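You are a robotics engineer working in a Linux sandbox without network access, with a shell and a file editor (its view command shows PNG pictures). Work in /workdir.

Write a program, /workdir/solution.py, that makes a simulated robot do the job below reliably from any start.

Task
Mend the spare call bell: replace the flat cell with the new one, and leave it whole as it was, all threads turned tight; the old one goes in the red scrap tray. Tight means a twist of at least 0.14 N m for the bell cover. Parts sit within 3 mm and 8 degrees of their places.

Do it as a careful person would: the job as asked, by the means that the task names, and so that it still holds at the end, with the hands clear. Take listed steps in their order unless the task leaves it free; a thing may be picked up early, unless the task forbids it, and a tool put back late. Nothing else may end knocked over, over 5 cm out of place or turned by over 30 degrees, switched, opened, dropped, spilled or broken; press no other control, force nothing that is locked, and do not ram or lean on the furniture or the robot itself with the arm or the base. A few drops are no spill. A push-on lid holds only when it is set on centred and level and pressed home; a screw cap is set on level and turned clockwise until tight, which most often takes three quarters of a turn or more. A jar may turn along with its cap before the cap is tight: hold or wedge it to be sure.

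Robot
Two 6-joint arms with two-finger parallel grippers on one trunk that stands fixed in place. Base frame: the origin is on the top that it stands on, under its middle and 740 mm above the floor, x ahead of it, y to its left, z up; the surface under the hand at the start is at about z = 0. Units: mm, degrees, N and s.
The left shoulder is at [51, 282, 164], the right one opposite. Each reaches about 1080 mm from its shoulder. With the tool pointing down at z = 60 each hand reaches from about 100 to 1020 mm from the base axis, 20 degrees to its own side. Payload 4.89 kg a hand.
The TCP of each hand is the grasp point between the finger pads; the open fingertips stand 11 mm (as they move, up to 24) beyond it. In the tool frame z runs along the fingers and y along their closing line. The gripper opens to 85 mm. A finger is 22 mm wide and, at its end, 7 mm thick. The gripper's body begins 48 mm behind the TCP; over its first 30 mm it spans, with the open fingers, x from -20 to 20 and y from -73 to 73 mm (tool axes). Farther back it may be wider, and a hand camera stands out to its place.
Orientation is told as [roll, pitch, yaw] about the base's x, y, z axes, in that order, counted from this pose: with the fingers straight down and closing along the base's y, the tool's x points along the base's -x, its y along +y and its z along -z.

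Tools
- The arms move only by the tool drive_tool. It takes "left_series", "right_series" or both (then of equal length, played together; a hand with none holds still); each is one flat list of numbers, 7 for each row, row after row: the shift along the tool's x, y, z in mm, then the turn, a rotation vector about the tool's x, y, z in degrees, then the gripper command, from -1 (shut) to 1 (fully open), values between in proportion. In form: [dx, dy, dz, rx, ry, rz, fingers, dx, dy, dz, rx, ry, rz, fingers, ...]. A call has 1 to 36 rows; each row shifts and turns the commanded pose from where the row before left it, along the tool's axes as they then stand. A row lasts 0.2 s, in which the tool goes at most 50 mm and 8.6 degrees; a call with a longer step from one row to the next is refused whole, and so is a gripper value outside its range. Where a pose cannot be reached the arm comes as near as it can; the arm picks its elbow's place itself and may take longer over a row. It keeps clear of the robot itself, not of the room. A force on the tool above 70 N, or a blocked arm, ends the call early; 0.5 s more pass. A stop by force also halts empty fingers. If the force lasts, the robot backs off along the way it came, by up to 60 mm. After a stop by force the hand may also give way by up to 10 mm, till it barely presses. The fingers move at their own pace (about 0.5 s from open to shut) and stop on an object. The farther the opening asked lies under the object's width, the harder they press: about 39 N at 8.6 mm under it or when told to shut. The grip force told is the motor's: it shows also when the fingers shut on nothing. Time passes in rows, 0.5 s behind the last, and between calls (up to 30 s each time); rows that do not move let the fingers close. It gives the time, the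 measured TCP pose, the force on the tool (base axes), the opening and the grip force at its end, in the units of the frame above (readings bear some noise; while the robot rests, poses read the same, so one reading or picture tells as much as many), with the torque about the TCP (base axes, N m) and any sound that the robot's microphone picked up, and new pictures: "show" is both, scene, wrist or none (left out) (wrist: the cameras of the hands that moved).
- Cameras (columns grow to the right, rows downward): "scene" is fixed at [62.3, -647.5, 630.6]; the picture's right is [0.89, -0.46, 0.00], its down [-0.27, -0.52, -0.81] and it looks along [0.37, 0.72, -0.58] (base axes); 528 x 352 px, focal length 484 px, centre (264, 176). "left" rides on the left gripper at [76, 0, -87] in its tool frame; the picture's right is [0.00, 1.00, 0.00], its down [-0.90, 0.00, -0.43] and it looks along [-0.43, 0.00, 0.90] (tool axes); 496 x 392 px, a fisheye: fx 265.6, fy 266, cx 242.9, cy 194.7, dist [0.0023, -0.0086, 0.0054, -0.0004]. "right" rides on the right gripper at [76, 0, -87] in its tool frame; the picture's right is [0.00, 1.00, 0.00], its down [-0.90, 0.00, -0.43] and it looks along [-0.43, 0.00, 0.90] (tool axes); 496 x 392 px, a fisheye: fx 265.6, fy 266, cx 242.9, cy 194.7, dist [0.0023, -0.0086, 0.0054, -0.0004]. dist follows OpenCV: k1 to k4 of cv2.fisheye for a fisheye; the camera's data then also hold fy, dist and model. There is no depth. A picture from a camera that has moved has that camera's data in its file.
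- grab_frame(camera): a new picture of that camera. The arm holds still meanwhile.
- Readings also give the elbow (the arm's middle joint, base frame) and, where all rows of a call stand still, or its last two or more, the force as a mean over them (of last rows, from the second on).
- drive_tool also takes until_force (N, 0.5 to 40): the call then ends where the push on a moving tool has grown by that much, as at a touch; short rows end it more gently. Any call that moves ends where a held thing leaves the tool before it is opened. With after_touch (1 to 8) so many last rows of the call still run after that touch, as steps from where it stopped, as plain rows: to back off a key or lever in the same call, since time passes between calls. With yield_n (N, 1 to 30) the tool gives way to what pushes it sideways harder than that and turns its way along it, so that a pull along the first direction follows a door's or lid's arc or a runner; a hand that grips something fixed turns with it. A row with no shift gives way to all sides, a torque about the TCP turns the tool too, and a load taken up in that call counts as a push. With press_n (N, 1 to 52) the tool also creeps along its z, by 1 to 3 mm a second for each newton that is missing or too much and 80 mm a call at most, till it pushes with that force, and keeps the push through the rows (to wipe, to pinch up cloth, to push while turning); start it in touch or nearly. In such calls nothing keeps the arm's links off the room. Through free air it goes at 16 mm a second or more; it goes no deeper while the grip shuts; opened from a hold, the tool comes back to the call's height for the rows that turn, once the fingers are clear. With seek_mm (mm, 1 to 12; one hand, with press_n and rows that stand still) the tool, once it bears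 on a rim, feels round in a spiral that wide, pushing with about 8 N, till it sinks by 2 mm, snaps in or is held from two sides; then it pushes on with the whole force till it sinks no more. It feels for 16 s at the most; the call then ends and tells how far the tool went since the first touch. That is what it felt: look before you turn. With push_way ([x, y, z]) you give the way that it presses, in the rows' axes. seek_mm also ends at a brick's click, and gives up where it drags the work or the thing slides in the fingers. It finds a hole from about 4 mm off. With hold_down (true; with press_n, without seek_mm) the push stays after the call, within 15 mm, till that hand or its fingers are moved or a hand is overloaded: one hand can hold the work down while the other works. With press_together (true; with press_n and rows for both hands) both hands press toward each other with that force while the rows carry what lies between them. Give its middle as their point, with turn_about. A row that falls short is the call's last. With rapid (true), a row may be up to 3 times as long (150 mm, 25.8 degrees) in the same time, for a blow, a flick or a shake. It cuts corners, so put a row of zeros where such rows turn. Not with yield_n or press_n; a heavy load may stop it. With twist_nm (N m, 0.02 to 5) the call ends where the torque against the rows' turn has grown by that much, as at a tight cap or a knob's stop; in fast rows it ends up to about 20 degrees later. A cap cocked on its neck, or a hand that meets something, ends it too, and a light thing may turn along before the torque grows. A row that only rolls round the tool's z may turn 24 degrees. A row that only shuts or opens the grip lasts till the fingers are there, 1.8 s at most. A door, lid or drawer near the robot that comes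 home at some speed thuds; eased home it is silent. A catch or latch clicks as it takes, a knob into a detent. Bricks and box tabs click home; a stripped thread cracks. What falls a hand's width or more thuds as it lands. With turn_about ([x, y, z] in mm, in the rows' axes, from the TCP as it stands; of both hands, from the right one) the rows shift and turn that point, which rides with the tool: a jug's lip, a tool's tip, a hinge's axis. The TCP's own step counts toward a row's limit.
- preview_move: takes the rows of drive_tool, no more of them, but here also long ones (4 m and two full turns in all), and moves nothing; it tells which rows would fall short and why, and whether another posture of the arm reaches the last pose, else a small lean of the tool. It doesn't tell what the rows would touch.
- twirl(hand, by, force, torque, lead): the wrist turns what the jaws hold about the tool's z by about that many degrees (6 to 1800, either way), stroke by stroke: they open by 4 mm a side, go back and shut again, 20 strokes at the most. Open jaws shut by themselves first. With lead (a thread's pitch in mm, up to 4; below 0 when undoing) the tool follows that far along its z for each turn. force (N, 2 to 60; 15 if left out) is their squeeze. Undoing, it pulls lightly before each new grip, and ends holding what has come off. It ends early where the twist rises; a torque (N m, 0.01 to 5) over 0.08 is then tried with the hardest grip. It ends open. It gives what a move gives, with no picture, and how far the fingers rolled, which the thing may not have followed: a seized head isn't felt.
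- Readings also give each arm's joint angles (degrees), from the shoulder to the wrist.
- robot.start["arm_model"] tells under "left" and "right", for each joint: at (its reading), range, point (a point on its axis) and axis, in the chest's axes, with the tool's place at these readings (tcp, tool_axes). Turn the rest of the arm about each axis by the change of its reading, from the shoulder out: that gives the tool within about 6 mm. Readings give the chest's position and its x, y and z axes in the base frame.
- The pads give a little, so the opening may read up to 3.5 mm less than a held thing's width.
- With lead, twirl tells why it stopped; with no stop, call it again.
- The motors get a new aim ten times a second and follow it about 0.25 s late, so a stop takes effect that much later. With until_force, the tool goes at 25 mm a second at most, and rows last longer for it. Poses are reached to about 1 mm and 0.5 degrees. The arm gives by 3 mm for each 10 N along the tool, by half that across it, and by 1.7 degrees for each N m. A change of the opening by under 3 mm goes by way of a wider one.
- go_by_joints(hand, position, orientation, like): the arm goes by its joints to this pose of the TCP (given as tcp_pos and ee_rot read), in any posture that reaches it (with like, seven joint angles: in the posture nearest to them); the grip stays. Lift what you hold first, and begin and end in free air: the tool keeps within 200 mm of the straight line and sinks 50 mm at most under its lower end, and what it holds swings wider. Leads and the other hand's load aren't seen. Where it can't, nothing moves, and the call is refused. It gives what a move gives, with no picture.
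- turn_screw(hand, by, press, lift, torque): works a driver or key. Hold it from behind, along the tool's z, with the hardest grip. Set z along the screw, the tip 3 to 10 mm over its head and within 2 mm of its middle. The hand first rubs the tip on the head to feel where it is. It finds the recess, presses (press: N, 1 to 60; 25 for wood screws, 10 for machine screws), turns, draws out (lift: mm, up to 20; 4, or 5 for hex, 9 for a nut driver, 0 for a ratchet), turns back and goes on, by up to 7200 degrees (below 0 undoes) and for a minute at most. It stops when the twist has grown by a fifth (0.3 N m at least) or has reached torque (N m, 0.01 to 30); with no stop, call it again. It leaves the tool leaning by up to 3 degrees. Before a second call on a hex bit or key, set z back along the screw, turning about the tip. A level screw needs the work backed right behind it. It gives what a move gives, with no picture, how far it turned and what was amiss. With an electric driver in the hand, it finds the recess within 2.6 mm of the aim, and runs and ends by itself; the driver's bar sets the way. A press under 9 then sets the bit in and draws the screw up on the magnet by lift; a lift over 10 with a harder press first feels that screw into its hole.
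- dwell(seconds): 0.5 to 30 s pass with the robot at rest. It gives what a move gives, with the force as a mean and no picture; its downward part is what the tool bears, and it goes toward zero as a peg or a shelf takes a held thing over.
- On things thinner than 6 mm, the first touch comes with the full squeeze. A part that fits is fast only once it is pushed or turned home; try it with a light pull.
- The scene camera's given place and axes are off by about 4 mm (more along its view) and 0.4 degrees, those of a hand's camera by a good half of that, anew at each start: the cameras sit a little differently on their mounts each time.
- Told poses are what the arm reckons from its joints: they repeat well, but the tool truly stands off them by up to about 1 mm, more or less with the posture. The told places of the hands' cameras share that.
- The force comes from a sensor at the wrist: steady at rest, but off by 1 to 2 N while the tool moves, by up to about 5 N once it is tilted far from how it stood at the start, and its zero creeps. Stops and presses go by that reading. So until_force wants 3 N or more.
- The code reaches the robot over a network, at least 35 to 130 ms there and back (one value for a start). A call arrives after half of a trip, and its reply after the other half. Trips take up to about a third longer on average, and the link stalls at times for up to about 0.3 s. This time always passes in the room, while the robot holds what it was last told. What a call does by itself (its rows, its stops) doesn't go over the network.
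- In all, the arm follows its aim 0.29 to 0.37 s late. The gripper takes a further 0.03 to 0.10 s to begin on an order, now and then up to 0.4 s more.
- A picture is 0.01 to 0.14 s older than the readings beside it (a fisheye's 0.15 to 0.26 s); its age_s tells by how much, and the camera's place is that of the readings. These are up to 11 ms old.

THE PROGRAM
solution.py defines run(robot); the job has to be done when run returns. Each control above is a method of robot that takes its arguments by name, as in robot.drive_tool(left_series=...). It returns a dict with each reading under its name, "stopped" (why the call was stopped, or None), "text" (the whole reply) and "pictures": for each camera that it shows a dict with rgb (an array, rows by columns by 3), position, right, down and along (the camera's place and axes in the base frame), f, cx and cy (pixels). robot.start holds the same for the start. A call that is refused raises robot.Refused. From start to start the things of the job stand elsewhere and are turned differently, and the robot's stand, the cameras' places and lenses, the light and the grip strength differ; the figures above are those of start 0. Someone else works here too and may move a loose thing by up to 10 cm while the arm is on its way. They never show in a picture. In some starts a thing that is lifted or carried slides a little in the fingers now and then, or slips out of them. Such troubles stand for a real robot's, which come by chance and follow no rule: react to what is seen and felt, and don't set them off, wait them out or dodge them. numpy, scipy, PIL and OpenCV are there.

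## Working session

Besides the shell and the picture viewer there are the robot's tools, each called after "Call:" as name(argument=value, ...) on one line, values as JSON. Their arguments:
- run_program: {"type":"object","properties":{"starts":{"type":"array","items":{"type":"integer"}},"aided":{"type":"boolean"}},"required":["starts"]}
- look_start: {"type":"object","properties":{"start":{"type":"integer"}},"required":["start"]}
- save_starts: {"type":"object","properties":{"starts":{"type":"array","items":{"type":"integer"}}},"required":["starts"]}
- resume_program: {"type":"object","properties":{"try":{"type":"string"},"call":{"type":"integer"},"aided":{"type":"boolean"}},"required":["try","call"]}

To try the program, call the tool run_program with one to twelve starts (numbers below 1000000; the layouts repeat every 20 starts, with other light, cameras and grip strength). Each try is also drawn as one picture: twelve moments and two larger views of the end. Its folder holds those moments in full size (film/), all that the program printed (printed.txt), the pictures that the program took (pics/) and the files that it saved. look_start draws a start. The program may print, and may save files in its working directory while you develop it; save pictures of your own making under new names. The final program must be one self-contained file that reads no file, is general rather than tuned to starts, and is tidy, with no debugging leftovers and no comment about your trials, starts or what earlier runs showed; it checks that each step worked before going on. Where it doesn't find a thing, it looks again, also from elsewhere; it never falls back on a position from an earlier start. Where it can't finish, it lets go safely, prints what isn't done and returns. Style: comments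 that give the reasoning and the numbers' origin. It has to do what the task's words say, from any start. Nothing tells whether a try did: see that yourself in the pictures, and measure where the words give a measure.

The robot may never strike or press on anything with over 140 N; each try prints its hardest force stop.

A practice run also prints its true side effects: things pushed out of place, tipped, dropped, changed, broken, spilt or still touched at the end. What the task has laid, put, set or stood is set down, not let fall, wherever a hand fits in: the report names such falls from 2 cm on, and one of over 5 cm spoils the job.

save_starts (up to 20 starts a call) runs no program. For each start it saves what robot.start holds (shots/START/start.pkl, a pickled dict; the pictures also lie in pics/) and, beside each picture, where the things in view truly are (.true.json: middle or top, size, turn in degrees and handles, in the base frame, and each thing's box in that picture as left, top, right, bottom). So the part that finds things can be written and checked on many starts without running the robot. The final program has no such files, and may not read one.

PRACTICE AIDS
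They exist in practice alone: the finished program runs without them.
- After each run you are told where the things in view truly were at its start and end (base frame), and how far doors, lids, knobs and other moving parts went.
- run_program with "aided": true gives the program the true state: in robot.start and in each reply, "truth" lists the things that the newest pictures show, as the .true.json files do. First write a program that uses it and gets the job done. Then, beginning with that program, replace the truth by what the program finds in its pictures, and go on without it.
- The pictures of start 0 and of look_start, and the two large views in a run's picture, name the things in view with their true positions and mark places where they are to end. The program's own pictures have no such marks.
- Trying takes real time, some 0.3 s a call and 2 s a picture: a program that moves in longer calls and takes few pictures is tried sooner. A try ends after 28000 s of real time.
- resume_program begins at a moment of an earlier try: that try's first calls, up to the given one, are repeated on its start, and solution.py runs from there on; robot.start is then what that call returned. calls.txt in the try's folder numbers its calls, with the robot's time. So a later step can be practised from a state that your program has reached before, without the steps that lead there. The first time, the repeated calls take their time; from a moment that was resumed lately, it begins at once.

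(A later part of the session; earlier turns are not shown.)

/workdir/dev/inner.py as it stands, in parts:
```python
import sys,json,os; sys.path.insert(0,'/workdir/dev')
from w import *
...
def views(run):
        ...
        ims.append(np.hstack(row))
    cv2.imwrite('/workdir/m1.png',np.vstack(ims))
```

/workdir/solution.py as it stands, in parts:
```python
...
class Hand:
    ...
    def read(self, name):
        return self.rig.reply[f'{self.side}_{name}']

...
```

```bash
cd /workdir; cmp solution.py runs/045_start220/solution.py && cmp solution.py runs/044_start201/solution.py && echo same file; cut -d' ' -f4- runs/045_*/calls.txt | sort | uniq -c; python3 dev/inner.py 045; python3 - <<'E'
import sys; sys.path.insert(0,'/workdir/dev')
from inner import *
top=cv2.imread('/workdir/m1.png'); ims=[]
for s in (212,213,214,215,216,219,220):
    vs=views('/workdir/runs/045_start%d'%s); last=vs[-1]
    twin=min(vs[:30],key=lambda v:np.linalg.norm(v.position-last.position)+200*np.linalg.norm(v.axes-last.axes))
    col=[]
    for v in (twin,last):
        im=cv2.resize(np.clip(v.picture['rgb'][:,:,::-1]*1.4,0,255).astype(np.uint8),(214,170),interpolation=cv2.INTER_AREA); cv2.putText(im,v.name,(3,14),0,0.45,(0,255,255),1); col.append(im)
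    ims.append(np.vstack(col))
row=np.hstack(ims); row=np.pad(row,((0,0),(0,1500-row.shape[1]),(0,0)))
cv2.imwrite('/workdir/m1.png',np.vstack([top,row]))
E
```

```text
same file
   2989 drive_tool
   1220 preview_move
     10 twirl
```

View /workdir/m1.png

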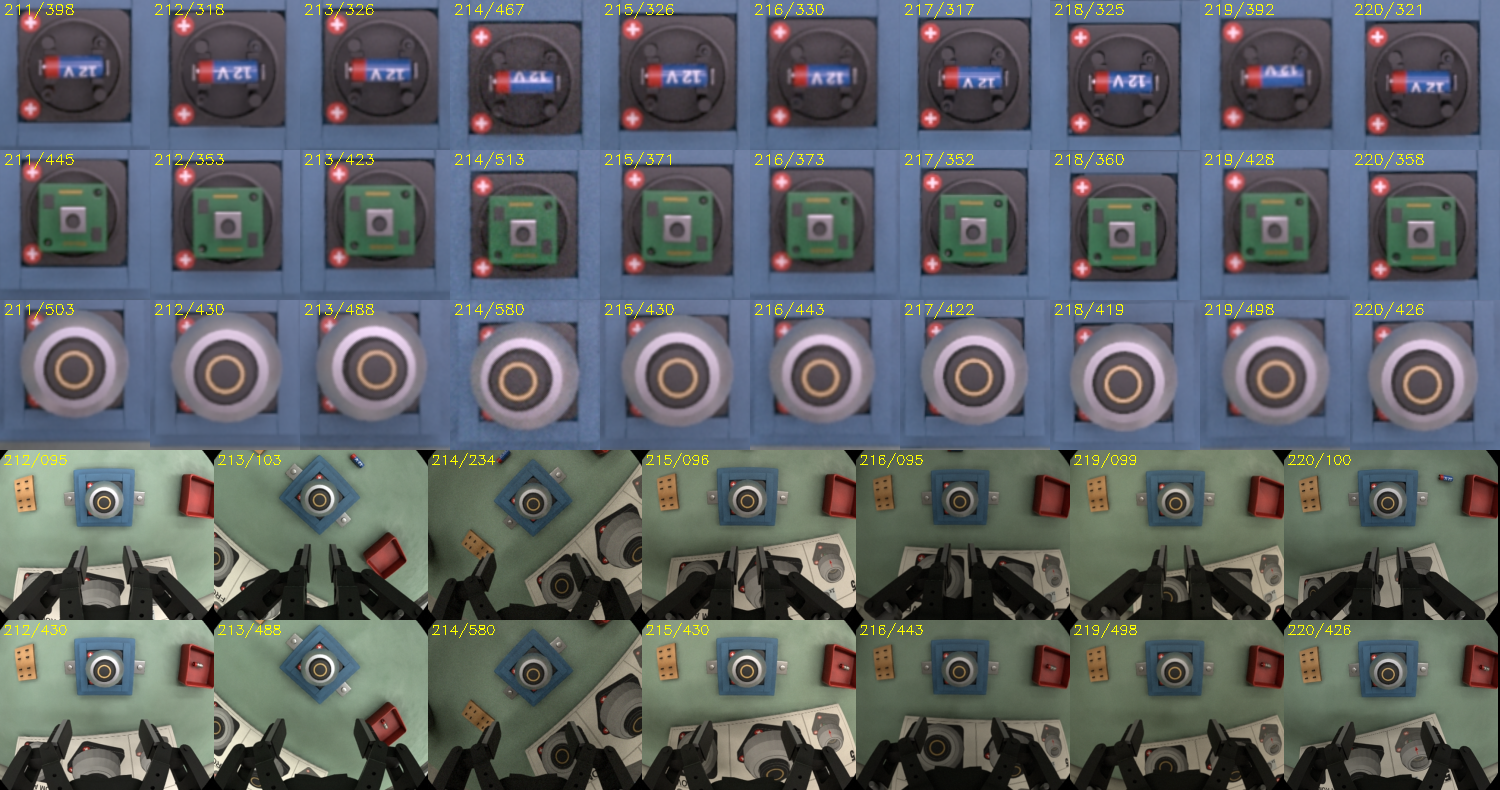

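```bash
cd /workdir && md5sum solution.py dev/main_v6.py && python3 -c "import ast;ast.parse(open('solution.py').read());print('parses')" && wc -l solution.py && grep -nE "open\(|truth|pickle|imwrite|\.save\(" solution.py; ls -d runs/044_* runs/045_* | head -30; find runs/044_* runs/045_* -name 'solution.py' | xargs -r md5sum | awk '{print $1}' | sort | uniq -c; for f in $(find runs/044_* runs/045_* -name printed.txt | sort); do echo "== $f"; tail -n 3 $f; done
```

```text
ffefec93c78047e2de6d002bf8385ec0  solution.py
ffefec93c78047e2de6d002bf8385ec0  dev/main_v6.py
parses
1240 solution.py
runs/044_start201
runs/044_start202
runs/044_start203
runs/044_start204
runs/044_start205
runs/044_start206
runs/044_start207
runs/044_start208
runs/044_start209
runs/044_start210
runs/045_start211
runs/045_start212
runs/045_start213
runs/045_start214
runs/045_start215
runs/045_start216
runs/045_start217
runs/045_start218
runs/045_start219
runs/045_start220
     20 ffefec93c78047e2de6d002bf8385ec0
== runs/044_start201/printed.txt
The bell has its new cell and is closed tight; the old cell is in the tray.
== runs/044_start202/printed.txt
The bell has its new cell and is closed tight; the old cell is in the tray.
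== runs/044_start203/printed.txt
The bell has its new cell and is closed tight; the old cell is in the tray.
== runs/044_start204/printed.txt
The bell has its new cell and is closed tight; the old cell is in the tray.
== runs/044_start205/printed.txt
The bell has its new cell and is closed tight; the old cell is in the tray.
== runs/044_start206/printed.txt
The bell has its new cell and is closed tight; the old cell is in the tray.
== runs/044_start207/printed.txt
The bell has its new cell and is closed tight; the old cell is in the tray.
== runs/044_start208/printed.txt
The bell has its new cell and is closed tight; the old cell is in the tray.
== runs/044_start209/printed.txt
The bell has its new cell and is closed tight; the old cell is in the tray.
== runs/044_start210/printed.txt
The bell has its new cell and is closed tight; the old cell is in the tray.
== runs/045_start211/printed.txt
The bell has its new cell and is closed tight; the old cell is in the tray.
== runs/045_start212/printed.txt
The bell has its new cell and is closed tight; the old cell is in the tray.
== runs/045_start213/printed.txt
The bell has its new cell and is closed tight; the old cell is in the tray.
== runs/045_start214/printed.txt
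The bell has its new cell and is closed tight; the old cell is in the tray.
== runs/045_start215/printed.txt
The bell has its new cell and is closed tight; the old cell is in the tray.
== runs/045_start216/printed.txt
The bell has its new cell and is closed tight; the old cell is in the tray.
== runs/045_start217/printed.txt
The bell has its new cell and is closed tight; the old cell is in the tray.
== runs/045_start218/printed.txt
The bell has its new cell and is closed tight; the old cell is in the tray.
== runs/045_start219/printed.txt
The bell has its new cell and is closed tight; the old cell is in the tray.
== runs/045_start220/printed.txt
The bell has its new cell and is closed tight; the old cell is in the tray.
```

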